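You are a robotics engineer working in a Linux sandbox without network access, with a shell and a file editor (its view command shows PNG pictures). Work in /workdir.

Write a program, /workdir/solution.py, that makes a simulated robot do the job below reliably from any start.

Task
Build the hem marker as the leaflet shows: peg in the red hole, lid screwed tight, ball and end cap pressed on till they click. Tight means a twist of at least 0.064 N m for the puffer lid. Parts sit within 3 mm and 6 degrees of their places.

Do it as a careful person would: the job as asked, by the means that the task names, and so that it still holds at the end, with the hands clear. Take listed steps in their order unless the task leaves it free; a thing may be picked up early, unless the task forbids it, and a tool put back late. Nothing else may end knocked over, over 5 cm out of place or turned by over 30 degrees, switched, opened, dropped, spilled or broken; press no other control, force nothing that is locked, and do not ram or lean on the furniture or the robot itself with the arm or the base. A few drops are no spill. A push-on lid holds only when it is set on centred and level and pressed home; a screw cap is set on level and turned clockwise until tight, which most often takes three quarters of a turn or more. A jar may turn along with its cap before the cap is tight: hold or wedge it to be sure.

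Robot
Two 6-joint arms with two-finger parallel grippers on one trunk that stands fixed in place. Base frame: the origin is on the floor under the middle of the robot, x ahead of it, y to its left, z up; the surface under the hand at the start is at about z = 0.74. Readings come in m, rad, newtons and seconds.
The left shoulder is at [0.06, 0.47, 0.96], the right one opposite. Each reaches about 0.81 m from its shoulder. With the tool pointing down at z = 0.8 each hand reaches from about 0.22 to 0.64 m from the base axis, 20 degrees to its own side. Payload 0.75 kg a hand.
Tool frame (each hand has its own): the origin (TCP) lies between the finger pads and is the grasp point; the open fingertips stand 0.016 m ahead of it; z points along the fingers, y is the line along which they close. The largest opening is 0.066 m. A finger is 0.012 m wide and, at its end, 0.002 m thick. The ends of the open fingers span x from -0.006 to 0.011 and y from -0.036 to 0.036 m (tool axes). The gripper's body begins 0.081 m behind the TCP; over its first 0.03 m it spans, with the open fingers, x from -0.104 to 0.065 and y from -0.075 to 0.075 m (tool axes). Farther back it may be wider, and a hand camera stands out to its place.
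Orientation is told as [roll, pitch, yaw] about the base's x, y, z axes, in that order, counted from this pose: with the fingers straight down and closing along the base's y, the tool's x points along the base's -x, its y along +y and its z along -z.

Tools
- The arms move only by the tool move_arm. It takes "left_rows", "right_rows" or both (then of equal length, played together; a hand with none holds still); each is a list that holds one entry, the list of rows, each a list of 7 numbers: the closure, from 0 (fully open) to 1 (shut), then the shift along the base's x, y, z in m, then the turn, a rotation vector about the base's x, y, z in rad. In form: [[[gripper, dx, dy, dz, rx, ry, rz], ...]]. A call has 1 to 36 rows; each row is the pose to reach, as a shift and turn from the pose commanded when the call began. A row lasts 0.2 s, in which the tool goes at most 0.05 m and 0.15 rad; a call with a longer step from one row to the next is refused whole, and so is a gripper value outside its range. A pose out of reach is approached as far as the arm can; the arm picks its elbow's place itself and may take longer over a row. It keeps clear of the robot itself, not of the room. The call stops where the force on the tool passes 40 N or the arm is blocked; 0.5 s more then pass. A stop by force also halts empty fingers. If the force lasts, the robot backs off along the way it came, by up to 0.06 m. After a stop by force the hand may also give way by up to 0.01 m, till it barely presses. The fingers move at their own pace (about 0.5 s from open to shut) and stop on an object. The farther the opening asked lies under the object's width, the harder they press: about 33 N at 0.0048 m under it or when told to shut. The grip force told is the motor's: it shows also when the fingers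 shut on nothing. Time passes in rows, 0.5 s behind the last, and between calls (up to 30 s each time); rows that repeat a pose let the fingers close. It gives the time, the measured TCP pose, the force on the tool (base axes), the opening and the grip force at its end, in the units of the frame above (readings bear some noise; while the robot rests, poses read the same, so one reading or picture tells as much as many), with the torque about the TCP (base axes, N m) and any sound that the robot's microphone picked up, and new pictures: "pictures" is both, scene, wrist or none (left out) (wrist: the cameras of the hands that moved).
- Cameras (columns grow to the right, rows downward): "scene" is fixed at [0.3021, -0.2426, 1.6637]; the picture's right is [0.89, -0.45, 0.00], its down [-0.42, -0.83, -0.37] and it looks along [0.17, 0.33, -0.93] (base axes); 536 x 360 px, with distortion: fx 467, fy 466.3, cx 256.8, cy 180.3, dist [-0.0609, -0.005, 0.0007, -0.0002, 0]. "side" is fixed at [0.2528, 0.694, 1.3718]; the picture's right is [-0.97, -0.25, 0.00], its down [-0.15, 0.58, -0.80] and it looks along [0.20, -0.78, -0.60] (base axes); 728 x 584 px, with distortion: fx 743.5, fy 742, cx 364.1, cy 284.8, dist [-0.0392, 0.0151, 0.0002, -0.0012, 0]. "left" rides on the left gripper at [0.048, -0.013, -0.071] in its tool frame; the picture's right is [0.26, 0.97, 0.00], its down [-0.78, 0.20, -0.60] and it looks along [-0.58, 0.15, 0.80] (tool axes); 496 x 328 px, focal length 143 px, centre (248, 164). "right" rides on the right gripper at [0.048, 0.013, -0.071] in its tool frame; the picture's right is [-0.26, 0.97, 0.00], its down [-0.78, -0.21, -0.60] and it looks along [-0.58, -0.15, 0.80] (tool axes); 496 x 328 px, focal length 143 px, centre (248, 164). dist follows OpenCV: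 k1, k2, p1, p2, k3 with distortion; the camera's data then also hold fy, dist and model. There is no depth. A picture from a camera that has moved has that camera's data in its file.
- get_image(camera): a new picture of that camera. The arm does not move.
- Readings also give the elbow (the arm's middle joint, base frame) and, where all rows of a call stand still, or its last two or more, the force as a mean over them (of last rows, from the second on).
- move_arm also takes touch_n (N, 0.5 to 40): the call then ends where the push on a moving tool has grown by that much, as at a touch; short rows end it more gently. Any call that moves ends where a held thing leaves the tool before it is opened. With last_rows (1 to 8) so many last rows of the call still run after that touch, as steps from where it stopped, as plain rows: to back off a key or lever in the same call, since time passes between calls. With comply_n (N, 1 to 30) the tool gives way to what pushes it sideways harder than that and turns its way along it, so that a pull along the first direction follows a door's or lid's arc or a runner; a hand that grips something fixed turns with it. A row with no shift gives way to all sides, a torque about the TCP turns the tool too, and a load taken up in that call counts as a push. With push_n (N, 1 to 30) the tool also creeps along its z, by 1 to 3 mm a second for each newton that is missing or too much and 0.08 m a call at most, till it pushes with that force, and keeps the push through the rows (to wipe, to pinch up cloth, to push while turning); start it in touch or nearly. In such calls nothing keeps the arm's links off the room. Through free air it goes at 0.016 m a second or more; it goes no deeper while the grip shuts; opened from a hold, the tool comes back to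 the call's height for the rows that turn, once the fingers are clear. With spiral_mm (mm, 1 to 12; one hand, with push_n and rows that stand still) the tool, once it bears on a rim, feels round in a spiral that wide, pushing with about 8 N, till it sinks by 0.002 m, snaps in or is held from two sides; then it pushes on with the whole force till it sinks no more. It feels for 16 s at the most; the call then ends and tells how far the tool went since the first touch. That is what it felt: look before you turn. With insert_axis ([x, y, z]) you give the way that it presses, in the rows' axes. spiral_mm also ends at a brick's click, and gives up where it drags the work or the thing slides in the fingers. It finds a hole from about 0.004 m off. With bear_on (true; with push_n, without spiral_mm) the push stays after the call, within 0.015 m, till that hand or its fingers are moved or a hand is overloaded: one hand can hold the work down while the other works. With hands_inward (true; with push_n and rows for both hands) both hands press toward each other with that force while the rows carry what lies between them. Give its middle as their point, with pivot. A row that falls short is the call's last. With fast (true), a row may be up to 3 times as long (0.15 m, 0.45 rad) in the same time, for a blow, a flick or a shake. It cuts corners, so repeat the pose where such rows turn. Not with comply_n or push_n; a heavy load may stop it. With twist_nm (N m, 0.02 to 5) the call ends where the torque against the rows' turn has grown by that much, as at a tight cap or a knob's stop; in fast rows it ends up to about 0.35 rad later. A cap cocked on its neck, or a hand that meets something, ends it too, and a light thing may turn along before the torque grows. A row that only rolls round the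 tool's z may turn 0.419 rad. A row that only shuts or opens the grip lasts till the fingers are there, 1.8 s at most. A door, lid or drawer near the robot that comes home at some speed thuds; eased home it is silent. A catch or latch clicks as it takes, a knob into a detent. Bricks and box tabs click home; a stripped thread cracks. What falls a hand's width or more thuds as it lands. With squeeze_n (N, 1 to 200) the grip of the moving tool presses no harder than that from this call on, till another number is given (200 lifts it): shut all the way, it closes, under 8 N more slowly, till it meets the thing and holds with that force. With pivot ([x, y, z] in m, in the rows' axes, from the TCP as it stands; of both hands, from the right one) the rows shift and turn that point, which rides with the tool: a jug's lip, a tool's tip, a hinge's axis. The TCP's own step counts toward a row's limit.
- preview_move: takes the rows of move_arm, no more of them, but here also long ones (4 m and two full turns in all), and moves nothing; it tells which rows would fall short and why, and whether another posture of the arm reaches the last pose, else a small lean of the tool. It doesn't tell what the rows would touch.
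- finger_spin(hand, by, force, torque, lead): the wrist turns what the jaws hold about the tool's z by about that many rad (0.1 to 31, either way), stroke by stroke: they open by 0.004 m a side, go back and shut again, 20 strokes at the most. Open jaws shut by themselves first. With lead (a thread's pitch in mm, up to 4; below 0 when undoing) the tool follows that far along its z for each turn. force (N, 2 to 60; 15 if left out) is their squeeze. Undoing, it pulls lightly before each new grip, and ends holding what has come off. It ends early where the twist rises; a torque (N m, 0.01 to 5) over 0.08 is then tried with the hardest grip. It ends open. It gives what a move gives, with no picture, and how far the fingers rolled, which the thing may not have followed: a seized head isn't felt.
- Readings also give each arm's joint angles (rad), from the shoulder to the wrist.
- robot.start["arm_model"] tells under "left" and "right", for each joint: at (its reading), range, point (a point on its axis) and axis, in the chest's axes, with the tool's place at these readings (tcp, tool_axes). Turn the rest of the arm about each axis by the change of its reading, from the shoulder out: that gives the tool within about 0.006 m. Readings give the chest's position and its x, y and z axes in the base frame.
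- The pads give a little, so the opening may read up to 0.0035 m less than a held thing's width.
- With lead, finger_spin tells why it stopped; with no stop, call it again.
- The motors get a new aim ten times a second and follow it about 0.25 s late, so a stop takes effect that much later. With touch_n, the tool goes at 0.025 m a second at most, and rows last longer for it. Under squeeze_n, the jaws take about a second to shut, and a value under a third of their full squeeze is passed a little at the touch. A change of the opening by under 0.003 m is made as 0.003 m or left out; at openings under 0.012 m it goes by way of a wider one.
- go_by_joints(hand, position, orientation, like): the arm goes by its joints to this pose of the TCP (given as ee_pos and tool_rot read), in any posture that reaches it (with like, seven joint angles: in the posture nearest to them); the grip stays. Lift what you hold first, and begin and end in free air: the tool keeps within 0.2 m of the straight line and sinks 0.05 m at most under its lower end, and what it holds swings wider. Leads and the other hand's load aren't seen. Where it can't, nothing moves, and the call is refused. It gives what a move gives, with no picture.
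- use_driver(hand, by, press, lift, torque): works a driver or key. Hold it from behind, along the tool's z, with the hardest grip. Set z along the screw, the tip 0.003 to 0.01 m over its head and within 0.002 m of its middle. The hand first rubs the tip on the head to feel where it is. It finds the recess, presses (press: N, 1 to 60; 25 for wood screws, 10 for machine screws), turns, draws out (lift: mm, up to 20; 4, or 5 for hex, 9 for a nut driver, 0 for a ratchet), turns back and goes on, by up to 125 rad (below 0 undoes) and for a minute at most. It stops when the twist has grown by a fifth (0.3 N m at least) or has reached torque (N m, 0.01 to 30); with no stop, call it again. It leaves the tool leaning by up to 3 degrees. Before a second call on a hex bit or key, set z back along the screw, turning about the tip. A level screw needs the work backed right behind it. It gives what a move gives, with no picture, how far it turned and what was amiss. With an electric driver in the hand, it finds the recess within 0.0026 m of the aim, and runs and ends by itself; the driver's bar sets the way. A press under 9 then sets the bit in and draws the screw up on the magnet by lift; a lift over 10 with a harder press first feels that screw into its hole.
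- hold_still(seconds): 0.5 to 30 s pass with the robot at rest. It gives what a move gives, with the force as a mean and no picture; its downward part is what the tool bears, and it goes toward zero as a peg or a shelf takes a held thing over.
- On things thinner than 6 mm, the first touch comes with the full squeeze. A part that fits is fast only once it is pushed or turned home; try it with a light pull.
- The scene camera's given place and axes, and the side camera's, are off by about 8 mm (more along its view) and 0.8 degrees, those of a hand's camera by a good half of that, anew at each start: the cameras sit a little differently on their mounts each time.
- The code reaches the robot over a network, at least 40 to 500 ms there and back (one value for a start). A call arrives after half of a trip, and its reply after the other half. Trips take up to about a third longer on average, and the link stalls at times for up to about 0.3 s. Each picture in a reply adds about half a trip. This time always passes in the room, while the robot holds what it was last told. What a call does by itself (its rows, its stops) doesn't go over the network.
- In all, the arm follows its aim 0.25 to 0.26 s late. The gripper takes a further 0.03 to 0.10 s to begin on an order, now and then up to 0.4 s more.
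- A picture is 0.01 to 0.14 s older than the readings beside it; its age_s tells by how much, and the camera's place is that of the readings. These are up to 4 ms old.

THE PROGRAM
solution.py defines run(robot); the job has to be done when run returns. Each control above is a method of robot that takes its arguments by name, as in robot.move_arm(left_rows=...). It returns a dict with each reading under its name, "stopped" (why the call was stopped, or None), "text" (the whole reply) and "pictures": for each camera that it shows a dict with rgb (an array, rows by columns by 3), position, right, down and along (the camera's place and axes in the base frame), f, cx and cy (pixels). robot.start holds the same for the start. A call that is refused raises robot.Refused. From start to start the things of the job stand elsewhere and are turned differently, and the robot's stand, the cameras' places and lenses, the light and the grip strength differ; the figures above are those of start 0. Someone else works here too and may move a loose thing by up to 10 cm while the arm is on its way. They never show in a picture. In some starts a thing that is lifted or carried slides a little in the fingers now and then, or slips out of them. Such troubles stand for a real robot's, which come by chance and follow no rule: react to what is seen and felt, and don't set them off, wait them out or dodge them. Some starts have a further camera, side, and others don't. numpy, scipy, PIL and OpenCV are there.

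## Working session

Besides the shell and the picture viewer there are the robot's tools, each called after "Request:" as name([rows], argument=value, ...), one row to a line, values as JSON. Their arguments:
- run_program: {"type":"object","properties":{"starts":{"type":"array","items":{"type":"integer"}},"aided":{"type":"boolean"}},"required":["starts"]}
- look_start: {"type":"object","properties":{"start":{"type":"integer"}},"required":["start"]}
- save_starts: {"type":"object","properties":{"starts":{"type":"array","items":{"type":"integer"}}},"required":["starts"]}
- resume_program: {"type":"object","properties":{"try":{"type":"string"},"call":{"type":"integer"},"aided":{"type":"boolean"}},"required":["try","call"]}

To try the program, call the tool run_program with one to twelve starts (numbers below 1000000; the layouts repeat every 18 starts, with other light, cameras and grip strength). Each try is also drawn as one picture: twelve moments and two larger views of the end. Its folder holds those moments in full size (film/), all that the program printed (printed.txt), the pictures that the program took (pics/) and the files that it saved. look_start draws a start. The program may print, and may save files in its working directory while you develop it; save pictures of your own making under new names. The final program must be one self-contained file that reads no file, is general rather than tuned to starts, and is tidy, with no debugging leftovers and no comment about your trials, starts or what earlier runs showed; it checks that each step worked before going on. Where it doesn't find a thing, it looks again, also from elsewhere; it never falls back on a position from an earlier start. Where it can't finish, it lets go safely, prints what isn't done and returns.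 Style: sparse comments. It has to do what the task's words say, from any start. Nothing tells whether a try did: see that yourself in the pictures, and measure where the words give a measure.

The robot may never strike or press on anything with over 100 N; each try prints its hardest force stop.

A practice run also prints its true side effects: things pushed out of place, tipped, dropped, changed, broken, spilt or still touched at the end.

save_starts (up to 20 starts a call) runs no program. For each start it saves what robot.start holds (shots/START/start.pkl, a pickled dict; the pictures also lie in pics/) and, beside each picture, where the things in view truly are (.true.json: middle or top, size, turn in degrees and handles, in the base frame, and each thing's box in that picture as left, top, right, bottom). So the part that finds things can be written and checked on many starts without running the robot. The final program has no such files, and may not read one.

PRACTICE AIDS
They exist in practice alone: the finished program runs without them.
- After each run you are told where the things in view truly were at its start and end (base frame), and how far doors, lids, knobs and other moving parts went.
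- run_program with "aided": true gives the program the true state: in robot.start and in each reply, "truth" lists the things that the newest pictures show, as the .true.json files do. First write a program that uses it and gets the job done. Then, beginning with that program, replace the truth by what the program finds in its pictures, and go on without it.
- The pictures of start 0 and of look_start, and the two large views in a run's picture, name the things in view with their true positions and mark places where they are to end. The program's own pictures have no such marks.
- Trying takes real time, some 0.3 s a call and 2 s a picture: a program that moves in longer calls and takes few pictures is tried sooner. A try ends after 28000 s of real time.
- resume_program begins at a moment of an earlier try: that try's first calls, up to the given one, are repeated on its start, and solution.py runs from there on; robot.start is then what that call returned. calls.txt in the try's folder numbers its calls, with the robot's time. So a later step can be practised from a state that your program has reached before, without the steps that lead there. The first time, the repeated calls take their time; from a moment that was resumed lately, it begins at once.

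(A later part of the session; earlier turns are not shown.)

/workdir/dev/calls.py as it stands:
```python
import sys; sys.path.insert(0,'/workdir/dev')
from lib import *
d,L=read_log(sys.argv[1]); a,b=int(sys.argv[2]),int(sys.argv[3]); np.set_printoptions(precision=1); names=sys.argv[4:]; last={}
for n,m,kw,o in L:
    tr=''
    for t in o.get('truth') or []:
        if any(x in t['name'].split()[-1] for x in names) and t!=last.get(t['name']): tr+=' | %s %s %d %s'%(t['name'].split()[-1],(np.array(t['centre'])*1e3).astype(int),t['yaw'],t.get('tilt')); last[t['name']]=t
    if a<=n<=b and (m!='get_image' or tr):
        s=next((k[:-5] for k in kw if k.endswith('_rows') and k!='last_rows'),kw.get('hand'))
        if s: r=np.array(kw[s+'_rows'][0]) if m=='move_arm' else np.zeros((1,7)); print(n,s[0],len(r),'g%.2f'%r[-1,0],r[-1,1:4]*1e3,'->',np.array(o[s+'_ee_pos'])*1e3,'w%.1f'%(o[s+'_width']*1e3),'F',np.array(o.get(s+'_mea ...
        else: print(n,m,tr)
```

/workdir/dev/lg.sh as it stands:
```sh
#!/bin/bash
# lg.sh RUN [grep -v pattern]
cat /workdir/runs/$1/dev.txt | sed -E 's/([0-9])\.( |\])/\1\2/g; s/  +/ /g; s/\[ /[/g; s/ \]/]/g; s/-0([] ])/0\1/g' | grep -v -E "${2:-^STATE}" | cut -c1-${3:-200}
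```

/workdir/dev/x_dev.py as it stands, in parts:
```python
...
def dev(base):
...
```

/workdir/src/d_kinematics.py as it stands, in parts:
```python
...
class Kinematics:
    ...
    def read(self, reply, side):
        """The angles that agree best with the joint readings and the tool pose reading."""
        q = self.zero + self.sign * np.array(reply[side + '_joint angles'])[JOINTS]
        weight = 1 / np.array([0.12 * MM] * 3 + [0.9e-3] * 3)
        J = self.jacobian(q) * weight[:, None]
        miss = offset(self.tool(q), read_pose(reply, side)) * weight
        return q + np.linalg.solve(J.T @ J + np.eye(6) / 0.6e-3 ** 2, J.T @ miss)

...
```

Request:
run_program(starts=[19,20,21,22,23,24,25,26,28,29,30,31], aided=true)

```text
start 19: the program ran to its end; ended at 1634 s after 618 calls; force stops 0; side effects: none; picture: runs/023_start19/film.png
truly, at the start (base frame, m): marker foot middle [0.484, 0.044, 0.76], turned -60.0 degrees; marker rule middle [0.324, 0.097, 0.76], turned -180.0 degrees; height peg middle [0.393, 0.273, 0.761], turned 26.0 degrees; marker slider middle [0.469, 0.192, 0.761], turned -35.0 degrees; chalk puffer middle [0.421, -0.132, 0.762], turned 152.0 degrees; chalk cartridge middle [0.505, -0.085, 0.762], turned 79.0 degrees; puffer lid middle [0.514, -0.217, 0.754], turned -175.0 degrees; puffer ball middle [0.444, -0.213, 0.759], turned 160.0 degrees; end cap middle [0.355, -0.109, 0.748], turned -77.0 degrees; rule rest middle [0.324, 0.101, 0.747], turned -90.0 degrees; neck ruff middle [0.295, -0.395, 0.745], turned 90.0 degrees; largest tulle tier middle [0.48, -0.41, 0.796], turned 90.0 degrees; model bodice middle [0.284, -0.495, 0.78], turned -90.0 degrees; hem marker leaflet middle [0.67, 0.027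, 0.873], turned -90.0 degrees
truly, at the end (base frame, m): marker foot middle [0.419, 0.024, 0.76], turned -123.0 degrees; marker rule middle [0.429, 0.04, 0.845], turned -123.0 degrees; height peg middle [0.423, 0.045, 0.819], turned -124.0 degrees; marker slider middle [0.412, 0.014, 0.842], turned -123.0 degrees; chalk puffer middle [0.391, -0.017, 0.845], turned -123.0 degrees; chalk cartridge middle [0.397, -0.01, 0.853], turned 135.0 degrees; puffer lid middle [0.396, -0.009, 0.874], turned 177.0 degrees; puffer ball middle [0.444, -0.213, 0.759], turned 160.0 degrees; end cap middle [0.355, -0.109, 0.748], turned -77.0 degrees; rule rest middle [0.324, 0.102, 0.747], turned -90.0 degrees; hem marker leaflet middle [0.67, 0.027, 0.873], turned -90.0 degrees; largest tulle tier middle [0.48, -0.41, 0.796], turned 90.0 degrees; neck ruff middle [0.295, -0.395, 0.745], turned 90.0 degrees
truly, parts that move: door lever turns from 0 (shut) to 40 (open) degrees: -0 at the start, -0 to -0 on the way, -0 at the end
the lid does not get tight
the lid does not get tight
the lid does not get tight
RuntimeError: too many troubles: the lid does not get tight

start 20: the program ran to its end; ended at 120 s after 51 calls; force stops 0; side effects: none; picture: runs/023_start20/film.png
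truly, at the start (base frame, m): marker foot middle [0.482, 0.087, 0.76], turned -107.0 degrees; marker rule middle [0.327, 0.002, 0.76], turned -175.0 degrees; height peg middle [0.409, 0.191, 0.761], turned -67.0 degrees; marker slider middle [0.473, 0.246, 0.761], turned 116.0 degrees; chalk puffer middle [0.349, -0.185, 0.762], turned -25.0 degrees; chalk cartridge middle [0.427, -0.226, 0.762], turned 79.0 degrees; puffer lid middle [0.543, -0.033, 0.754], turned 116.0 degrees; puffer ball middle [0.4, -0.098, 0.759], turned 49.0 degrees; end cap middle [0.497, -0.144, 0.748], turned 81.0 degrees; rule rest middle [0.327, 0.006, 0.747], turned -85.0 degrees; hem marker leaflet middle [0.677, 0.091, 0.873], turned -89.0 degrees; neck ruff middle [0.295, -0.395, 0.745], turned 90.0 degrees; largest tulle tier middle [0.48, -0.41, 0.796], turned 90.0 degrees
truly, at the end (base frame, m): marker foot middle [0.541, 0.122, 0.76], turned -73.0 degrees; marker rule middle [0.327, 0.002, 0.76], turned -175.0 degrees; height peg middle [0.409, 0.191, 0.761], turned -67.0 degrees; marker slider middle [0.473, 0.246, 0.761], turned 116.0 degrees; chalk puffer middle [0.349, -0.185, 0.762], turned -25.0 degrees; chalk cartridge middle [0.427, -0.226, 0.762], turned 79.0 degrees; puffer lid middle [0.543, -0.033, 0.754], turned 116.0 degrees; puffer ball middle [0.4, -0.098, 0.759], turned 49.0 degrees; end cap middle [0.497, -0.144, 0.748], turned 81.0 degrees; hem marker leaflet middle [0.695, 0.099, 0.873], turned -89.0 degrees; model bodice middle [0.284, -0.495, 0.78], turned -90.0 degrees; satin sash middle [0.28, -0.58, 0.754], turned 90.0 degrees; neck finial middle [0.355, -0.555, 0.753], turned 90.0 degrees; neck ruff middle [0.295, -0.395, 0.745], turned 90.0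 degrees; rule rest middle [0.327, 0.006, 0.747], turned -85.0 degrees; largest tulle tier middle [0.48, -0.41, 0.796], turned 90.0 degrees
the foot is not where it was
Refused: row 3 steps farther than a row can; nothing moved

start 21: the program ran to its end; ended at 573 s after 249 calls; force stops 0; side effects: none; picture: runs/023_start21/film.png
truly, at the start (base frame, m): marker foot middle [0.522, -0.013, 0.76], turned -94.0 degrees; marker rule middle [0.366, 0.027, 0.76], turned 179.0 degrees; height peg middle [0.432, 0.007, 0.761], turned 70.0 degrees; marker slider middle [0.473, 0.228, 0.761], turned 164.0 degrees; chalk puffer middle [0.488, 0.098, 0.762], turned -81.0 degrees; chalk cartridge middle [0.424, 0.075, 0.762], turned -26.0 degrees; puffer lid middle [0.462, -0.223, 0.754], turned -161.0 degrees; puffer ball middle [0.53, -0.14, 0.759], turned -110.0 degrees; end cap middle [0.314, 0.053, 0.748], turned 70.0 degrees; rule rest middle [0.366, 0.031, 0.747], turned -91.0 degrees; largest tulle tier middle [0.48, -0.41, 0.796], turned 90.0 degrees; neck ruff middle [0.295, -0.395, 0.745], turned 90.0 degrees; model bodice middle [0.284, -0.495, 0.78], turned -90.0 degrees; hem marker leaflet middle [0.682, 0.035, 0.873], turned -90.0 degrees; neck finial middle [0.355, -0.555, 0.753], turned 90.0 degrees
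truly, at the end (base frame, m): marker foot middle [0.522, -0.017, 0.76], turned -92.0 degrees; marker rule middle [0.522, 0.002, 0.845], turned -93.0 degrees; height peg middle [0.517, 0.003, 0.82], turned 105.0 degrees; marker slider middle [0.521, -0.029, 0.843], turned -93.0 degrees; chalk puffer middle [0.488, 0.098, 0.762], turned -81.0 degrees; chalk cartridge middle [0.424, 0.075, 0.762], turned -26.0 degrees; puffer lid middle [0.462, -0.223, 0.754], turned -161.0 degrees; puffer ball middle [0.53, -0.14, 0.759], turned -110.0 degrees; end cap middle [0.314, 0.053, 0.748], turned 70.0 degrees; hem marker leaflet middle [0.682, 0.035, 0.873], turned -90.0 degrees; rule rest middle [0.366, 0.031, 0.747], turned -91.0 degrees; largest tulle tier middle [0.48, -0.41, 0.796], turned 90.0 degrees
the slider is not home
the grip on the slider missed
the grip on the slider missed
RuntimeError: too many troubles: the grip on the slider missed

start 22: the program ran to its end; ended at 237 s after 87 calls; force stops 0; side effects: none; picture: runs/023_start22/film.png
truly, at the start (base frame, m): marker foot middle [0.48, 0.117, 0.76], turned 10.0 degrees; marker rule middle [0.363, -0.016, 0.76], turned -180.0 degrees; height peg middle [0.531, 0.224, 0.761], turned 34.0 degrees; marker slider middle [0.387, 0.247, 0.761], turned 163.0 degrees; chalk puffer middle [0.487, -0.183, 0.762], turned 120.0 degrees; chalk cartridge middle [0.452, -0.094, 0.762], turned 157.0 degrees; puffer lid middle [0.508, -0.106, 0.754], turned 177.0 degrees; puffer ball middle [0.501, -0.001, 0.759], turned 59.0 degrees; end cap middle [0.376, 0.169, 0.748], turned 27.0 degrees; rule rest middle [0.363, -0.012, 0.747], turned -90.0 degrees; hem marker leaflet middle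 [0.67, 0.032, 0.873], turned -89.0 degrees; neck ruff middle [0.295, -0.395, 0.745], turned 90.0 degrees; largest tulle tier middle [0.48, -0.41, 0.796], turned 90.0 degrees
truly, at the end (base frame, m): marker foot middle [0.445, 0.128, 0.76], turned -148.0 degrees; marker rule middle [0.362, -0.017, 0.76], turned 180.0 degrees; height peg middle [0.531, 0.224, 0.761], turned 34.0 degrees; marker slider middle [0.387, 0.247, 0.761], turned 163.0 degrees; chalk puffer middle [0.487, -0.183, 0.762], turned 120.0 degrees; chalk cartridge middle [0.452, -0.094, 0.762], turned 157.0 degrees; puffer lid middle [0.508, -0.106, 0.754], turned 177.0 degrees; puffer ball middle [0.501, -0.001, 0.759], turned 59.0 degrees; end cap middle [0.376, 0.169, 0.748], turned 27.0 degrees; rule rest middle [0.363, -0.012, 0.747], turned -90.0 degrees; hem marker leaflet middle [0.67, 0.032, 0.873], turned -89.0 degrees; model bodice middle [0.284, -0.495, 0.78], turned -90.0 degrees; satin sash middle [0.28, -0.58, 0.754], turned 90.0 degrees; neck finial middle [0.355, -0.555, 0.753], turned 90.0 degrees; neck ruff middle [0.295, -0.395, 0.745], turned 90.0 degrees; largest tulle tier middle [0.48, -0.41, 0.796], turned 90.0 degrees
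the foot is not where it was
no way on with the rule
no way to take the rule
RuntimeError: too many troubles: no way to take the rule

start 23: the program ran to its end; ended at 946 s after 332 calls; force stops 0; side effects: marker peg is still touched; picture: runs/023_start23/film.png
truly, at the start (base frame, m): marker foot middle [0.498, -0.063, 0.76], turned -87.0 degrees; marker rule middle [0.332, 0.004, 0.76], turned -179.0 degrees; height peg middle [0.359, 0.172, 0.761], turned -3.0 degrees; marker slider middle [0.408, 0.091, 0.761], turned -60.0 degrees; chalk puffer middle [0.435, -0.258, 0.762], turned 34.0 degrees; chalk cartridge middle [0.399, -0.009, 0.762], turned 13.0 degrees; puffer lid middle [0.51, -0.266, 0.754], turned 30.0 degrees; puffer ball middle [0.513, -0.185, 0.759], turned -165.0 degrees; end cap middle [0.523, 0.066, 0.748], turned -134.0 degrees; rule rest middle [0.332, 0.008, 0.747], turned -89.0 degrees; largest tulle tier middle [0.48, -0.51, 0.796], turned 90.0 degrees; hem marker leaflet middle [0.686, -0.079, 0.873], turned -90.0 degrees; neck ruff middle [0.295, -0.495, 0.745], turned 90.0 degrees
truly, at the end (base frame, m): marker foot middle [0.436, -0.097, 0.76], turned -123.0 degrees; marker rule middle [0.448, -0.082, 0.845], turned 57.0 degrees; height peg middle [0.408, -0.055, 0.821], turned -123.0 degrees; marker slider middle [0.408, 0.091, 0.761], turned -60.0 degrees; chalk puffer middle [0.435, -0.258, 0.762], turned 34.0 degrees; chalk cartridge middle [0.399, -0.009, 0.762], turned 13.0 degrees; puffer lid middle [0.51, -0.266, 0.754], turned 30.0 degrees; puffer ball middle [0.513, -0.185, 0.759], turned -165.0 degrees; end cap middle [0.523, 0.066, 0.748], turned -134.0 degrees; rule rest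 middle [0.332, 0.008, 0.747], turned -89.0 degrees; hem marker leaflet middle [0.686, -0.079, 0.873], turned -90.0 degrees; largest tulle tier middle [0.48, -0.51, 0.796], turned 90.0 degrees; neck ruff middle [0.295, -0.495, 0.745], turned 90.0 degrees
truly, parts that move: door turns from 0 (shut) to 100 (open) degrees: 0 at the start, 0 to 0 on the way, 0 at the end
the rule is not home
the rule is not home
the rule is not home
the peg does not go in
the peg does not go in
the peg does not go in
RuntimeError: too many troubles: the peg does not go in

start 24: the program ran to its end; ended at 169 s after 67 calls; force stops 0; side effects: none; picture: runs/023_start24/film.png
truly, at the start (base frame, m): marker foot middle [0.509, 0.02, 0.76], turned -89.0 degrees; marker rule middle [0.362, 0.046, 0.76], turned 179.0 degrees; height peg middle [0.402, 0.14, 0.761], turned -79.0 degrees; marker slider middle [0.483, 0.233, 0.761], turned -167.0 degrees; chalk puffer middle [0.343, -0.222, 0.762], turned 168.0 degrees; chalk cartridge middle [0.489, 0.132, 0.762], turned 45.0 degrees; puffer lid middle [0.38, -0.126, 0.754], turned -31.0 degrees; puffer ball middle [0.526, -0.122, 0.759], turned 154.0 degrees; end cap middle [0.546, 0.169, 0.748], turned -103.0 degrees; rule rest middle [0.362, 0.05, 0.747], turned -91.0 degrees; hem marker leaflet middle [0.682, 0.035, 0.873], turned -90.0 degrees; neck ruff middle [0.295, -0.395, 0.745], turned 90.0 degrees
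truly, at the end (base frame, m): marker foot middle [0.477, -0.001, 0.76], turned -103.0 degrees; marker rule middle [0.349, 0.046, 0.76], turned 178.0 degrees; height peg middle [0.402, 0.14, 0.761], turned -79.0 degrees; marker slider middle [0.483, 0.233, 0.761], turned -167.0 degrees; chalk puffer middle [0.343, -0.222, 0.762], turned 168.0 degrees; chalk cartridge middle [0.489, 0.132, 0.762], turned 45.0 degrees; puffer lid middle [0.38, -0.126, 0.754], turned -31.0 degrees; puffer ball middle [0.526, -0.122, 0.759], turned 154.0 degrees; end cap middle [0.546, 0.169, 0.748], turned -103.0 degrees; largest tulle tier middle [0.48, -0.41, 0.796], turned 90.0 degrees; hem marker leaflet middle [0.682, 0.035, 0.873], turned -90.0 degrees; large tulle tier middle [0.49, -0.595, 0.786], turned 90.0 degrees; neck ruff middle [0.295, -0.395, 0.745], turned 90.0 degrees; gown leaflet middle [0.679, -0.655, 0.873], turned -90.0 degrees; neck finial middle [0.355, -0.555, 0.753], turned 90.0 degrees; model bodice middle [0.284, -0.495, 0.78], turned -90.0 degrees
the rule slipped out of the fingers
no way to take the rule
no way to take the rule
RuntimeError: too many troubles: the rule is not where it was

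start 25: the program ran to its end; ended at 1944 s after 787 calls; force stops 0; side effects: none; picture: runs/023_start25/film.png
truly, at the start (base frame, m): marker foot middle [0.479, 0.07, 0.76], turned 178.0 degrees; marker rule middle [0.334, -0.039, 0.76], turned -168.0 degrees; height peg middle [0.507, 0.279, 0.761], turned 164.0 degrees; marker slider middle [0.4, 0.206, 0.761], turned -47.0 degrees; chalk puffer middle [0.479, -0.211, 0.762], turned 85.0 degrees; chalk cartridge middle [0.396, -0.003, 0.762], turned -45.0 degrees; puffer lid middle [0.617, -0.208, 0.754], turned 139.0 degrees; puffer ball middle [0.409, -0.075, 0.759], turned -12.0 degrees; end cap middle [0.528, -0.052, 0.748], turned 156.0 degrees; rule rest middle [0.333, -0.035, 0.747], turned -78.0 degrees; hem marker leaflet middle [0.678, 0.069, 0.873], turned -90.0 degrees; neck ruff middle [0.295, -0.395, 0.745], turned 90.0 degrees; largest tulle tier middle [0.48, -0.41, 0.796], turned 90.0 degrees; model bodice middle [0.284, -0.495, 0.78], turned -90.0 degrees
truly, at the end (base frame, m): marker foot middle [0.479, 0.069, 0.76], turned 177.0 degrees; marker rule middle [0.498, 0.068, 0.845], turned 177.0 degrees; height peg middle [0.499, 0.08, 0.82], turned 179.0 degrees; marker slider middle [0.466, 0.07, 0.842], turned 177.0 degrees; chalk puffer middle [0.429, 0.071, 0.845], turned 177.0 degrees; chalk cartridge middle [0.438, 0.072, 0.853], turned -71.0 degrees; puffer lid middle [0.438, 0.071, 0.874], turned 179.0 degrees; puffer ball middle [0.437, 0.071, 0.904], turned 118.0 degrees; end cap middle [0.496, 0.067, 0.944], turned -155.0 degrees; model bodice middle [0.284, -0.495, 0.78], turned -90.0 degrees; satin sash middle [0.28, -0.58, 0.754], turned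 90.0 degrees; neck finial middle [0.355, -0.555, 0.753], turned 90.0 degrees; neck ruff middle [0.295, -0.395, 0.745], turned 90.0 degrees; largest tulle tier middle [0.48, -0.41, 0.796], turned 90.0 degrees; large tulle tier middle [0.49, -0.595, 0.786], turned 90.0 degrees; model form foot middle [0.35, -0.755, 0.756], turned -90.0 degrees
the peg is not where it was
the peg is not where it was
the lid does not get tight
the lid does not get tight
the lid does not get tight
the hem marker is built

start 26: the program ran to its end; ended at 1317 s after 562 calls; force stops 0; side effects: none; picture: runs/023_start26/film.png
truly, at the start (base frame, m): marker foot middle [0.536, 0.037, 0.76], turned 165.0 degrees; marker rule middle [0.407, 0.121, 0.76], turned 179.0 degrees; height peg middle [0.467, 0.129, 0.761], turned -5.0 degrees; marker slider middle [0.495, 0.227, 0.761], turned 83.0 degrees; chalk puffer middle [0.471, -0.169, 0.762], turned 1.0 degrees; chalk cartridge middle [0.451, -0.071, 0.762], turned 167.0 degrees; puffer lid middle [0.583, 0.157, 0.754], turned -122.0 degrees; puffer ball middle [0.578, -0.108, 0.759], turned -119.0 degrees; end cap middle [0.577, 0.265, 0.748], turned 110.0 degrees; rule rest middle [0.408, 0.125, 0.747], turned -91.0 degrees; neck ruff middle [0.345, -0.345, 0.745], turned 90.0 degrees; hem marker leaflet middle [0.73, 0.062, 0.873], turned -91.0 degrees
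truly, at the end (base frame, m): marker foot middle [0.531, 0.056, 0.76], turned -172.0 degrees; marker rule middle [0.55, 0.058, 0.845], turned -172.0 degrees; height peg middle [0.55, 0.066, 0.819], turned 4.0 degrees; marker slider middle [0.519, 0.054, 0.842], turned -172.0 degrees; chalk puffer middle [0.482, 0.049, 0.845], turned -172.0 degrees; chalk cartridge middle [0.491, 0.051, 0.853], turned -177.0 degrees; puffer lid middle [0.491, 0.05, 0.874], turned -99.0 degrees; puffer ball middle [0.49, 0.05, 0.904], turned -169.0 degrees; end cap middle [0.548, 0.059, 0.944], turned 84.0 degrees; model bodice middle [0.334, -0.445, 0.78], turned -90.0 degrees; satin sash middle [0.33, -0.53, 0.754], turned 90.0 degrees; neck finial middle [0.405, -0.505, 0.753], turned 90.0 degrees; neck ruff middle [0.345, -0.345, 0.745], turned 90.0 degrees; large tulle tier middle [0.54, -0.545, 0.786], turned 90.0 degrees; largest tulle tier middle [0.53, -0.36, 0.796], turned 90.0 degrees; model form foot middle [0.4, -0.705, 0.756], turned -90.0 degrees
truly, parts that move: door lever turns from 0 (shut) to 40 (open) degrees: -0 at the start, -0 to -0 on the way, -0 at the end
the lid does not get tight
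the hem marker is built

start 28: the program ran to its end; ended at 401 s after 162 calls; force stops 0; side effects: none; picture: runs/023_start28/film.png
truly, at the start (base frame, m): marker foot middle [0.521, -0.088, 0.76], turned -88.0 degrees; marker rule middle [0.332, -0.098, 0.76], turned -180.0 degrees; height peg middle [0.478, 0.056, 0.761], turned -164.0 degrees; marker slider middle [0.447, 0.165, 0.761], turned 95.0 degrees; chalk puffer middle [0.538, 0.089, 0.762], turned 65.0 degrees; chalk cartridge middle [0.417, 0.002, 0.762], turned -103.0 degrees; puffer lid middle [0.404, -0.044, 0.754], turned -91.0 degrees; puffer ball middle [0.392, -0.219, 0.759], turned -27.0 degrees; end cap middle [0.424, -0.154, 0.748], turned 176.0 degrees; rule rest middle [0.332, -0.094, 0.747], turned -90.0 degrees; hem marker leaflet middle [0.682, -0.065, 0.873], turned -90.0 degrees
truly, at the end (base frame, m): marker foot middle [0.506, -0.249, 0.76], turned -119.0 degrees; marker rule middle [0.515, -0.232, 0.845], turned -119.0 degrees; height peg middle [0.512, -0.229, 0.82], turned -136.0 degrees; marker slider middle [0.447, 0.116, 0.761], turned 23.0 degrees; chalk puffer middle [0.538, 0.089, 0.762], turned 65.0 degrees; chalk cartridge middle [0.417, 0.002, 0.762], turned -103.0 degrees; puffer lid middle [0.404, -0.044, 0.754], turned -91.0 degrees; puffer ball middle [0.392, -0.219, 0.759], turned -27.0 degrees; end cap middle [0.424, -0.154, 0.748], turned 176.0 degrees; model bodice middle [0.284, -0.595, 0.78], turned -90.0 degrees; neck ruff middle [0.295, -0.495, 0.745], turned 90.0 degrees; largest tulle tier middle [0.48, -0.51, 0.796], turned 90.0 degrees; neck finial middle [0.355, -0.655, 0.753], turned 90.0 degrees; satin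 sash middle [0.28, -0.68, 0.754], turned 90.0 degrees; large tulle tier middle [0.49, -0.695, 0.786], turned 90.0 degrees
the slider is not where it was
no way to take the slider
no way to take the slider
RuntimeError: too many troubles: no way to take the slider

start 29: the program ran to its end; ended at 133 s after 54 calls; force stops 0; side effects: marker foot is still touched; picture: runs/023_start29/film.png
truly, at the start (base frame, m): marker foot middle [0.466, 0.098, 0.76], turned 72.0 degrees; marker rule middle [0.348, 0.021, 0.76], turned -172.0 degrees; height peg middle [0.561, 0.136, 0.761], turned 6.0 degrees; marker slider middle [0.39, 0.238, 0.761], turned -81.0 degrees; chalk puffer middle [0.341, -0.195, 0.762], turned 170.0 degrees; chalk cartridge middle [0.559, -0.189, 0.762], turned 118.0 degrees; puffer lid middle [0.532, -0.034, 0.754], turned -59.0 degrees; puffer ball middle [0.434, -0.163, 0.759], turned 59.0 degrees; end cap middle [0.523, -0.142, 0.748], turned 127.0 degrees; rule rest middle [0.347, 0.025, 0.747], turned -82.0 degrees; largest tulle tier middle [0.48, -0.41, 0.796], turned 90.0 degrees; neck ruff middle [0.295, -0.395, 0.745], turned 90.0 degrees; model bodice middle [0.284, -0.495, 0.78], turned -90.0 degrees; hem marker leaflet middle [0.686, 0.026, 0.873], turned -91.0 degrees
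truly, at the end (base frame, m): marker foot middle [0.472, 0.113, 0.76], turned 136.0 degrees; marker rule middle [0.348, 0.021, 0.76], turned -172.0 degrees; height peg middle [0.561, 0.136, 0.761], turned 6.0 degrees; marker slider middle [0.39, 0.238, 0.761], turned -81.0 degrees; chalk puffer middle [0.341, -0.195, 0.762], turned 170.0 degrees; chalk cartridge middle [0.559, -0.189, 0.762], turned 118.0 degrees; puffer lid middle [0.532, -0.034, 0.754], turned -59.0 degrees; puffer ball middle [0.434, -0.163, 0.759], turned 59.0 degrees; end cap middle [0.523, -0.142, 0.748], turned 127.0 degrees; rule rest middle [0.347, 0.025, 0.747], turned -82.0 degrees; hem marker leaflet middle [0.686, 0.026, 0.873], turned -91.0 degrees; model bodice middle [0.284, -0.495, 0.78], turned -90.0 degrees; satin sash middle [0.28, -0.58, 0.754], turned 90.0 degrees; neck finial middle [0.355, -0.555, 0.753], turned 90.0 degrees; neck ruff middle [0.295, -0.395, 0.745], turned 90.0 degrees; largest tulle tier middle [0.48, -0.41, 0.796], turned 90.0 degrees
Refused: row 1 steps farther than a row can; nothing moved

start 30: the program ran to its end; ended at 141 s after 57 calls; force stops 0; side effects: marker foot is still touched; picture: runs/023_start30/film.png
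truly, at the start (base frame, m): marker foot middle [0.541, 0.113, 0.76], turned 11.0 degrees; marker rule middle [0.429, 0.126, 0.76], turned -179.0 degrees; height peg middle [0.354, 0.152, 0.761], turned 2.0 degrees; marker slider middle [0.538, 0.219, 0.761], turned -20.0 degrees; chalk puffer middle [0.542, -0.056, 0.762], turned 125.0 degrees; chalk cartridge middle [0.418, -0.163, 0.762], turned -39.0 degrees; puffer lid middle [0.439, -0.075, 0.754], turned 66.0 degrees; puffer ball middle [0.587, -0.148, 0.759], turned -94.0 degrees; end cap middle [0.597, 0.287, 0.748], turned 66.0 degrees; rule rest middle [0.429, 0.13, 0.747], turned -89.0 degrees; neck ruff middle [0.345, -0.345, 0.745], turned 90.0 degrees; largest tulle tier middle [0.53, -0.36, 0.796], turned 90.0 degrees; model bodice middle [0.334, -0.445, 0.78], turned -90.0 degrees; hem marker leaflet middle [0.737, 0.111, 0.873], turned -91.0 degrees
truly, at the end (base frame, m): marker foot middle [0.557, 0.098, 0.76], turned 47.0 degrees; marker rule middle [0.429, 0.126, 0.76], turned -179.0 degrees; height peg middle [0.354, 0.152, 0.761], turned 2.0 degrees; marker slider middle [0.538, 0.219, 0.761], turned -20.0 degrees; chalk puffer middle [0.542, -0.056, 0.762], turned 125.0 degrees; chalk cartridge middle [0.418, -0.163, 0.762], turned -39.0 degrees; puffer lid middle [0.439, -0.075, 0.754], turned 66.0 degrees; puffer ball middle [0.587, -0.148, 0.759], turned -94.0 degrees; end cap middle [0.597, 0.287, 0.748], turned 66.0 degrees; rule rest middle [0.429, 0.13, 0.747], turned -89.0 degrees; hem marker leaflet middle [0.743, 0.11, 0.873], turned -91.0 degrees; model bodice middle [0.334, -0.445, 0.78], turned -90.0 degrees; satin sash middle [0.33, -0.53, 0.754], turned 90.0 degrees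; neck finial middle [0.405, -0.505, 0.753], turned 90.0 degrees; neck ruff middle [0.345, -0.345, 0.745], turned 90.0 degrees; large tulle tier middle [0.54, -0.545, 0.786], turned 90.0 degrees
Refused: row 1 steps farther than a row can; nothing moved

start 31: the program ran to its end; ended at 148 s after 56 calls; force stops 0; side effects: none; picture: runs/023_start31/film.png
truly, at the start (base frame, m): marker foot middle [0.466, -0.092, 0.76], turned -85.0 degrees; marker rule middle [0.335, -0.069, 0.76], turned 173.0 degrees; height peg middle [0.355, 0.159, 0.761], turned -46.0 degrees; marker slider middle [0.462, 0.184, 0.761], turned 11.0 degrees; chalk puffer middle [0.371, -0.216, 0.762], turned -51.0 degrees; chalk cartridge middle [0.511, -0.244, 0.762], turned 162.0 degrees; puffer lid middle [0.454, -0.213, 0.754], turned -93.0 degrees; puffer ball middle [0.376, -0.305, 0.759], turned 130.0 degrees; end cap middle [0.393, 0.017, 0.748], turned 40.0 degrees; largest tulle tier middle [0.48, -0.46, 0.796], turned 90.0 degrees; neck ruff middle [0.295, -0.445, 0.745], turned 90.0 degrees; rule rest middle [0.336, -0.065, 0.747], turned -97.0 degrees; model bodice middle [0.284, -0.545, 0.78], turned -90.0 degrees; hem marker leaflet middle [0.648, 0.052, 0.873], turned -90.0 degrees; neck finial middle [0.355, -0.605, 0.753], turned 90.0 degrees; large tulle tier middle [0.49, -0.645, 0.786], turned 90.0 degrees
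truly, at the end (base frame, m): marker foot middle [0.415, -0.09, 0.76], turned -85.0 degrees; marker rule middle [0.337, -0.07, 0.76], turned 173.0 degrees; height peg middle [0.355, 0.159, 0.761], turned -46.0 degrees; marker slider middle [0.462, 0.184, 0.761], turned 11.0 degrees; chalk puffer middle [0.371, -0.216, 0.762], turned -51.0 degrees; chalk cartridge middle [0.511, -0.244, 0.762], turned 162.0 degrees; puffer lid middle [0.454, -0.213, 0.754], turned -93.0 degrees; puffer ball middle [0.376, -0.305, 0.759], turned 130.0 degrees; end cap middle [0.393, 0.017, 0.748], turned 40.0 degrees; model bodice middle [0.284, -0.545, 0.78], turned -90.0 degrees; neck ruff middle [0.295, -0.445, 0.745], turned 90.0 degrees; neck finial middle [0.355, -0.605, 0.753], turned 90.0 degrees; satin sash middle [0.28, -0.63, 0.754], turned 90.0 degrees; largest tulle tier middle [0.48, -0.46, 0.796], turned 90.0 degrees; large tulle tier middle [0.49, -0.645, 0.786], turned 90.0 degrees; model form foot middle [0.35, -0.805, 0.756], turned -90.0 degrees
the foot is not where it was
no way on with the rule
no way to take the rule
RuntimeError: too many troubles: no way to take the rule
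```

```bash
cd /workdir; sed -n '1,8p;41,48p' /tmp/top.log | cut -c1-100; for s in 20 22 24 29 30 31; do echo == $s; dev/lg.sh 023_start$s '^STATE|^  ?File|~~|\^\^' 170 | sed -E 's/ (foo|rul|peg|sli|puf|car|lid|bal|cap) (0\.[89].|1\.00)\/[0-9]+//g' | grep -v -E 'look [lrs ]+$' | head -32; done
```

```text
13:59:47
  PID USER      PR  NI    VIRT    RES    SHR S  %CPU  %MEM     TIME+ COMMAND
  441 root      20   0   40160  24116   5612 S   4.9   0.6   1:35.37 python3.13
 2796 root      20   0       0      0      0 I   4.9   0.0   0:38.66 kdamond.0
    1 root      10 -10   66380  13660  10076 S   0.0   0.3   1:11.41 process_a+
    2 root      20   0       0      0      0 S   0.0   0.0   0:00.01 kthreadd
    3 root      20   0       0      0      0 S   0.0   0.0   0:00.00 pool_work+
Mem:            3984         323        3665          13         217        3660
14:04:48
  PID USER      PR  NI    VIRT    RES    SHR S  %CPU  %MEM     TIME+ COMMAND
    1 root      10 -10   80788  24768  10076 S   0.0   0.6   1:14.23 process_a+
    2 root      20   0       0      0      0 S   0.0   0.0   0:00.01 kthreadd
    3 root      20   0       0      0      0 S   0.0   0.0   0:00.00 pool_work+
    4 root       0 -20       0      0      0 I   0.0   0.0   0:00.00 kworker/R+
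    5 root       0 -20       0      0      0 I   0.0   0.0   0:00.00 kworker/R+
Mem:            3984        1817        1804          13         589        2167
== 20
1 anchor [-83.9 284.8 32.9] None
2 anchor [-48.1 -359.2 -6.1] None
11 look l rul 0.79/208
13 look l rul 0.64/16
22 look r bal 0.77/39
27 DRAG left 489,82,-107 -> 432,39,-164
44 look l foo 0.76/250
 got 543,120,-72
44 DRAG left 543,120,-72 -> 485,76,-98
46 look l foo 0.79/247
48 look l MISSING foot
48 TROUBLE the foot is not where it was rul [327 2 760] y-175 t90
50 look s sli 0.75/135 MISSING foot
Traceback (most recent call last):
Refused: row 3 steps farther than a row can; nothing moved

END calls 51 cpu 17 ['rule', 'peg', 'slider', 'puffer', 'cartridge', 'lid', 'ball', 'cap']
== 22
1 anchor [-41.6 340.9 6.1] None
2 anchor [-64.1 -418.8 34.9] None
11 look l foo 0.65/281 rul 0.74/252 peg 0.65/31 sli 0.74/210 cap 0.61/23
13 look l foo 0.58/301 rul 0.48/96 puf 0.70/52 lid 0.70/26 cap 0.74/25
22 look r foo 0.72/109
24 look r foo 0.71/155 peg 0.79/17 bal 0.63/33
26 look s foo 0.76/235
27 look s foo 0.76/235
27 PICK rule left z [0 -0.1 -1] at [363.1 81.3 759.8] t 60 cpu 15
29 look l foo 0.71/193 puf 0.75/16 bal 0.71/102
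31 look l bal 0.76/103 MISSING foot
35 look l bal 0.79/89 MISSING foot
35 held [-0.2 0.1 0.9 -0.1 0 0] width 19.2
35 FIT rule left tool z [0.2 -1 0.1]
38 look l rul 0.69/211 MISSING foot
38 TROUBLE the foot is not where it was rul [500 120 902] y-170 t1
39 TROUBLE no way on with the rule rul [500 120 902] y-170 t1
39 PUT rule [365 80.7 759.8] up [0 -1 0]
42 look l foo 0.61/94 bal 0.63/126
46 look l rul 0.44/137 bal 0.67/115
48 look s rul 0.75/94
48 TROUBLE no way to take the rule rul [362 -17 760] y180 t90
49 look s rul 0.74/94
49 DRAG left 483,117,10 -> 472,113,-46
51 look l rul 0.45/117 sli 0.76/213
53 look l rul 0.45/92 sli 0.77/239
61 look l peg 0.65/53 sli 0.79/164 cap 0.78/44 MISSING rule
 got 475,115,-45
61 DRAG left 475,115,-45 -> 481,144,-87
64 look l rul 0.60/103 sli 0.63/282 cap 0.78/17
66 look l rul 0.45/88 sli 0.64/106
74 look l cap 0.73/27
== 24
1 anchor [-88.9 293.2 21.6] None
2 anchor [7.8 -393 -31.8] None
13 look l cap 0.78/22
24 look r rul 0.65/23
26 look s rul 0.65/172 sli 0.74/161 cap 0.76/18
27 look s rul 0.68/166 sli 0.78/161
27 DRAG left 513,29,-88 -> 484,16,-102
29 look l bal 0.62/136
31 look l foo 0.71/632
39 look l bal 0.75/73
 got 474,6,-103
39 DRAG right 474,6,-103 -> 484,16,-102
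 got 482,14,-102
51 PICK rule left z [0 0.1 -1] at [365.5 157.6 759.7] t 112 cpu 17
59 REPLY the held thing left the tool []
59 TROUBLE the rule slipped out of the fingers rul [349 46 760] y178 t90
60 anchor [-0.6 0.9 0.2] None
62 look s rul 0.40/165 sli 0.79/161
62 TROUBLE no way to take the rule rul [349 46 760] y178 t90
63 look s rul 0.36/165 sli 0.76/161 cap 0.72/18
63 TROUBLE no way to take the rule rul [349 46 760] y178 t90
64 look s rul 0.50/164 sli 0.79/161 cap 0.76/18
64 PICK rule right z [0.7 0 -0.7] at [788.1 -258.2 749.9] t 141 cpu 34
67 look r MISSING rule
67 TROUBLE the rule is not where it was rul [349 46 760] y178 t90
Traceback (most recent call last):
== 29
1 anchor [-43.2 347 12.6] None
2 anchor [-95.2 -308.8 38.5] None
11 look l bal 0.73/27
13 look l bal 0.76/28
24 look r peg 0.69/21 bal 0.79/55
26 look s puf 0.72/76
27 look s puf 0.70/76
27 DRAG left 470,89,71 -> 487,129,112
39 look l foo 0.77/449 bal 0.72/23
 got 481,123,110
39 DRAG left 481,123,110 -> 446,79,179
41 look l foo 0.78/473
43 look l foo 0.72/443
Traceback (most recent call last):
Refused: row 1 steps farther than a row can; nothing moved

END calls 54 cpu 18 ['rule', 'peg', 'slider', 'puffer', 'cartridge', 'lid', 'ball', 'cap']
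== 30
1 anchor [-84.2 283.8 7.5] None
2 anchor [-57.6 -390.8 49.1] None
22 look r puf 0.71/86
24 look r bal 0.78/33
26 look s peg 0.77/23
27 DRAG left 544,116,10 -> 537,105,22
30 look l bal 0.73/72
32 look l puf 0.78/237
40 look l bal 0.76/74
 got 539,109,22
40 DRAG left 539,109,22 -> 542,91,90
43 look l bal 0.71/19
45 look l puf 0.79/66 bal 0.65/15
Traceback (most recent call last):
Refused: row 1 steps farther than a row can; nothing moved

END calls 57 cpu 14 ['rule', 'peg', 'slider', 'puffer', 'cartridge', 'lid', 'ball', 'cap']
== 31
1 anchor [-57.7 387.1 31] None
2 anchor [-154.9 -157.8 47.7] None
11 look l rul 0.71/256 puf 0.76/48
26 look s rul 0.76/128
27 look s rul 0.78/124 peg 0.78/22
27 PICK rule right z [0 0.1 -1] at [345.4 24.7 759.8] t 55 cpu 14
29 look r bal 0.71/21
31 look r bal 0.49/29
35 held [-0.4 0.1 0.7 0.3 -0.4 -0.1] width 19.2
35 FIT rule right tool z [1 0.1 -0.1]
38 rule seen side [2.1 -1.7] past -17.9 out 51.7 slant [-0.3 0.9 -0.8]
41 look r l MISSING foot
41 TROUBLE the foot is not where it was rul [466 -75 895] y-85 t0
43 look s peg 0.79/22 MISSING foot MISSING ball
45 look l MISSING ball
45 TROUBLE no way on with the rule rul [466 -76 894] y-85 t1
45 PUT rule [345.4 25.8 759.9] up [0 -1 0]
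49 look r MISSING ball
53 look r rul 0.63/175 MISSING ball
55 TROUBLE no way to take the rule rul [337 -70 760] y173 t90
56 look s peg 0.79/22
56 TROUBLE no way to take the rule rul [337 -70 760] y173 t90
Traceback (most recent call last):
<run_path>.Trouble: no way to take the rule

During handling of the above exception, another exception occurred:

Traceback (most recent call last):
```

```bash
cd /workdir; python3 - <<'E'
import sys; sys.path.insert(0,'dev'); from lib import *
import os,glob
for s in (19,25,26,23):
    d=f'runs/023_start{s}'; print(s,os.listdir(d)[:0],open(d+'/dev.txt').read().split('\n')[-2][:60]); 
    fs=sorted(glob.glob(d+'/look_*.png')); print([(os.path.basename(f)[5:8],int(os.path.getmtime(f))%10000) for f in fs[::25]], len(glob.glob(d+'/pics/*.png')))
E
grep -E '^[0-9]{2}:|Mem' /tmp/top.log | paste - - | awk 'NR%3==0{print $1,$4}' | tr '\n' ' '; grep -A1 PID /tmp/top.log | grep -v -e PID -e '--' | awk '{print $9,$12}' | tr '\n' ' '; head -5 runs/023_start25/calls.txt; nproc
```

```text
19 [] END calls 618 cpu 76 ['lid', 'ball', 'cap']
[('011', 153), ('079', 462), ('148', 712), ('204', 952), ('250', 1164), ('305', 1384), ('424', 1942), ('574', 2631)] 193
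25 [] END calls 787 cpu 102 []
[('011', 104), ('072', 366), ('138', 619), ('191', 859), ('248', 1089), ('305', 1345), ('434', 1888), ('587', 2470), ('719', 3046), ('773', 3323)] 241
26 [] END calls 562 cpu 74 []
[('011', 153), ('075', 406), ('140', 668), ('191', 865), ('244', 1064), ('311', 1336), ('464', 1955), ('542', 2244)] 196
23 [] END calls 332 cpu 59 ['peg', 'slider', 'puffer', 'cartridge'
[('011', 105), ('073', 393), ('138', 663), ('194', 969), ('253', 1288), ('307', 1640)] 150
14:01:48 1184 14:04:48 1817 14:07:49 1117 14:10:50 1140 14:13:50 1028 14:16:51 1018 14:19:52 921 14:22:53 908 14:25:53 905 14:28:54 912 14:31:55 775 14:34:55 778 14:37:56 780 4.9 python3.13 4.9 python3.13 98.3 python3.13 48.2 python3.13 98.6 python3.13 0.0 process_a+ 0.0 process_a+ 4.9 python3.13 0.0 process_a+ 34.5 python3.13 4.9 python3.13 49.5 python3.13 0.0 process_a+ 14.8 python3.13 0.0 process_a+ 97.2 python3.13 4.9 kdamond.0 0.0 process_a+ 4.9 kdamond.0 4.8 python3.13 4.9 kdamond.0 4.9 python3.13 0.0 process_a+ 4.9 process_a+ 4.9 kworker/u+ 4.9 python3.13 4.9 process_a+ 0.0 process_a+ 0.0 process_a+ 9.8 process_a+ 4.9 python3.13 97.8 python3.13 4.9 python3.13 4.9 python3.13 4.9 process_a+ 0.0 process_a+ 0.0 process_a+ 4.9 top 0.0 process_a+ 4.9 process_a+ 1 3.0 s go_by_joints
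2 4.9 s go_by_joints
3 5.2 s get_image
4 11.1 s move_arm
5 13.1 s move_arm
2
```

```bash
cd /workdir; python3 dev/calls.py 023_start20 28 44 foot leaflet; python3 dev/calls.py 023_start29 44 56 foot;  python3 dev/calls.py 023_start30 46 58 foot; cat dev/lib.py | head -40; cat dev/x_rep.py | head -20
```

```text
28 l 32 g0.15 [ 185.8 -368.9 -230.1] -> [456.4 124.  803.3] w56.1 F [-2.  2.  2.]  
30 l 6 g0.15 [ 23.2  -0.5 -18.1] -> [476.4 118.3 785. ] w56.1 F [-2.  2.  2.]  
32 l 8 g0.33 [ 13.1  -3.4 -12.1] -> [488.7 116.1 771.8] w43.9 F [-4.  3.  3.]  
33 l 4 g1.00 [0. 0. 0.] -> [489.1 116.1 771.7] w30.3 F [-7.  5.  6.]  
34 l 36 g1.00 [-12.  -30.6  17.6] -> [481.6  99.3 774.1] w30.3 F [ 0.  1. -6.]   | foot [465  75 761] -132 0
35 l 36 g1.00 [-25.6 -27.7 -15. ] -> [480.3  98.4 773.6] w30.3 F [-0.  4. -2.]   | foot [464  74 760] -132 0
36 l 4 g1.00 [-0.5 -0.2 -0.2] -> [480.1  98.3 773.3] w30.3 F [-1.  4. -1.]  
37 l 36 g1.00 [27.6 33.6  1.4] -> [498.5 116.8 773.1] w30.3 F [ 2. -2. -5.]   | foot [492  88 760] -106 0
38 l 36 g1.00 [-18.4 -22.   -1.3] -> [496.2 110.4 774. ] w30.3 F [ 8. -1. -4.]   | foot [484  83 760] -121 0
39 l 36 g1.00 [-36.9 -48.2   1.7] -> [486.8  97.2 774.4] w30.3 F [ 6. -1. -5.]   | foot [471  72 760] -131 0
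40 l 21 g1.00 [-7.  -7.8 -0.2] -> [484.7  95.9 774.4] w30.3 F [ 6. -0. -6.]   | foot [469  71 760] -132 0
41 l 14 g1.00 [69.1 83.1 -1.3] -> [524.9 150.6 772.5] w30.3 F [-5.  3. -4.]   | foot [535 125 761] -70 1 | leaflet [694  99 873] -89 0
42 l 4 g0.33 [0. 0. 0.] -> [524.5 150.7 771.8] w44.2 F [-1.  2. -0.]   | foot [534 125 760] -70 0
43 l 18 g0.33 [ 4.7 39.8 35. ] -> [605.2 163.3 829. ] w44.2 F [-10.   8.   2.]   | foot [541 122 760] -73 0 | leaflet [695  99 873] -89 0
44 l 8 g0.45 [  4.6 -12.6 -11.4] -> [473.4 114.  770.9] w36.2 F [-3.  3.  3.]  
45 l 4 g1.00 [0. 0. 0.] -> [473.4 113.6 770.6] w22.2 F [-6.  5.  5.]   | foot [478 130 760] 111 0
46 l 36 g1.00 [ -7.7 -17.5  15.8] -> [466.  105.1 772.1] w22.5 F [ 2.  1. -4.]   | foot [468 122 760] 133 0
47 l 36 g1.00 [-13.5 -17.5 -10.6] -> [465.7 102.  772.6] w22.5 F [-2.  6.  2.]   | foot [467 119 760] 138 0
48 l 14 g1.00 [-3.3 -3.5  0. ] -> [465.8 101.9 772.5] w22.5 F [-4.  7.  4.]  
49 l 36 g1.00 [16.8 20.4 -0.4] -> [473.1 109.  770.9] w22.5 F [ 0. -1.  1.]   | foot [479 126 760] 100 0
50 l 36 g1.00 [-6.  -9.9  1.4] -> [474.4 104.5 771. ] w23.2 F [ 3. -1. -2.]   | foot [479 121 760] 112 0
51 l 36 g1.00 [-15.7 -17.    0.2] -> [469.6  96.8 772.5] w23.0 F [ 3. -1. -2.]   | foot [472 113 760] 136 0
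52 l 36 g1.00 [ -9.2 -10.9   1. ] -> [469.6  96.9 772.5] w23.0 F [ 5. -4. -3.]  
53 l 9 g1.00 [-1.1 -0.3 -0.2] -> [469.6  97.2 772.5] w22.7 F [ 4. -4. -3.]  
46 l 8 g0.33 [  4.9 -12.5 -11.9] -> [521.9  97.2 775.6] w44.3 F [-5.  3.  2.]  
47 l 4 g1.00 [0. 0. 0.] -> [521.8  96.2 775.4] w30.1 F [-6.  5.  5.]  
48 l 36 g1.00 [ 11.9 -16.7   5.2] -> [532.1  82.7 776.3] w30.4 F [-6.  7.  3.]   | foot [546  98 760] 46 0
49 l 36 g1.00 [ 6.2 -4.3 -2.1] -> [535.3  81.  776.7] w30.1 F [-9.  6.  2.]   | foot [547  96 760] 49 0
50 l 27 g1.00 [  2.6 -10.7  -2.4] -> [536.5  80.6 776.6] w30.1 F [-5.  5.  2.]   | foot [548  96 760] 50 0
51 l 36 g1.00 [-3.6 10.5  5.4] -> [529.8  88.8 774.8] w30.1 F [-2.  2. -2.]   | foot [550  90 760] 10 0
52 l 36 g1.00 [ 5.3 -2.2  2.6] -> [537.1  86.8 774.9] w30.7 F [ 2. -2. -4.]   | foot [557  92 760] 17 0
53 l 36 g1.00 [ 0.6 -6.3 -6.7] -> [543.8  83.  775.8] w31.0 F [ 4. -3. -3.]   | foot [559  97 760] 41 0
54 l 36 g1.00 [  4.1 -13.7   0.1] -> [544.2  83.  776. ] w31.0 F [ 0.  1. -0.]   | foot [557  98 760] 46 0
55 l 36 g1.00 [-24.4  27.1   1.2] -> [544.6  83.3 776.3] w31.0 F [ 9. -3. -3.]   | foot [557  98 760] 47 0
56 l 3 g1.00 [-0.1  0.1 -0.2] -> [544.6  83.4 776.3] w31.0 F [ 9. -4. -3.]  
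import sys,glob,pickle,json,os
sys.path.insert(0,'/workdir/dev')
from sheet import *
def load(*mods):
    G={}
    for f in sorted(glob.glob('/workdir/src/*.py')):
        if not mods or os.path.basename(f)[0] in mods: exec(compile(open(f).read(),f,'exec'),G)
    return G
np.set_printoptions(suppress=True, precision=2, linewidth=180)
def draw(G,view,box=None,s=3,g=0.6,targets=False,bodies=None):
    x0,y0,x1,y1=box or (0,0,*view.size)
    M=np.array([[s,0,-s*x0+(s-1)/2],[0,s,-s*y0+(s-1)/2]],float)
    im=gam(np.clip(cv2.warpAffine(view.rgb,M,(int((x1-x0)*s),int((y1-y0)*s)),flags=cv2.INTER_CUBIC),0,255),g).copy()
    for b in bodies or view.bodies:
        o=G['Outline'](view,b,spacing=2.0)
        for uv,r in zip(o.uv,o.rim):
            u,v=np.round(M@np.r_[uv,1]).astype(int)
            cv2.rectangle(im,(u,v),(u+(s>2),v+(s>2)),((255,0,255) if r else (255,255,0)) if b.fitted else (0,255,255),-1)
    return im
def ba(G,views,free,P,names,make,radius,sig=2.0,P0=None,noise=0.6):
    """make(P)->dict of shapes; body.name keys into it. one linearisation."""
    S=make(P)
    for v in views:
        for b in v.bodies: b.shape=S[b.name]
    outs=[G['Outline'](v,b) for v in views for b in v.bodies if b.fitted]
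    for o in outs: o.snap(radius)
    D=[]
    for n in names:
        S2=make({**P,n:P[n]+0.01}); D.append({k:[(p2.points-p1.points)/0.01 for p1,p2 in zip(S[k],S2[k])] for k in S})
    act={k:[j for j,d in enumerate(D) if any(np.abs(x).max()>0 for x in d[k])] for k in S}
    slot={p:6*k for k,p in enumerate(free)}; n0=6*len(free); N=n0+len(names)
    H=np.zeros((N,N)); b=np.zeros(N); tot=[]
    for p,k in slot.items():
        H[k:k+6,k:k+6]+=p.info; b[k:k+6]-=p.info@G['gap'](p.mean,p.T)
    for j,n in enumerate(names):
        s=sig[n] if isinstance(sig,dict) else sig
        H[n0+j,n0+j]+=1/s**2; b[n0+j]-=(P[n]-(P0 or P)[n])/s**2
    for o in outs:
        if not o.trust.any(): continue
        last=G['Pose'](np.eye(4),1,1); ch=o.body.chain; o.body.chain=ch+[last]
import pickle
def run(robot):
    np.set_printoptions(suppress=True, precision=2, linewidth=180)
    s='left'; K=Kinematics(robot.start,s); p=np.array([0.45,0.15,0.95]); r=np.array([-0.3,-0.3,0])
    o=robot.go_by_joints(hand=s,position=list(p),orientation=list(r)); T0=read_pose(o,s); q0=K.read(o,s); log=[]
    def rec(tag,o): log.append((tag,offset(T0,read_pose(o,s))*1e3,(K.read(o,s)-q0)*1e3,o))
    def mv(tag,d,n=1,hold=1,**k):
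        t=np.arange(1,n+1)/n; t=np.r_[t,np.ones(hold)]
        rec(tag,robot.move_arm(left_rows=[[[0.]+list(map(float,np.array(d)*x*1e-3)) for x in t]],**k))
    def go(tag,d):
        d=np.array(d)*1e-3; rec(tag,robot.go_by_joints(hand=s,position=list(p+d[:3]),orientation=list(r+d[3:])))
    D=np.array([15,12,-20,40,40,60.]); Z=np.array([0,0,-22,0,0,0.])
    for i in range(7): go('goB',D); go('goA',0*D)
    go('x',D)
    for i in range(12): go('goinc',D*(1.015+0.015*i))
    go('x',0*D)
    for i in range(7): mv('linB',D,4); mv('linA',-D,4)
    for i in range(7): mv('oneB',D,1); mv('oneA',-D,1)
    for i in range(7): mv('zB',Z,4); mv('zA',-Z,4)
    mv('x',Z,4)
```

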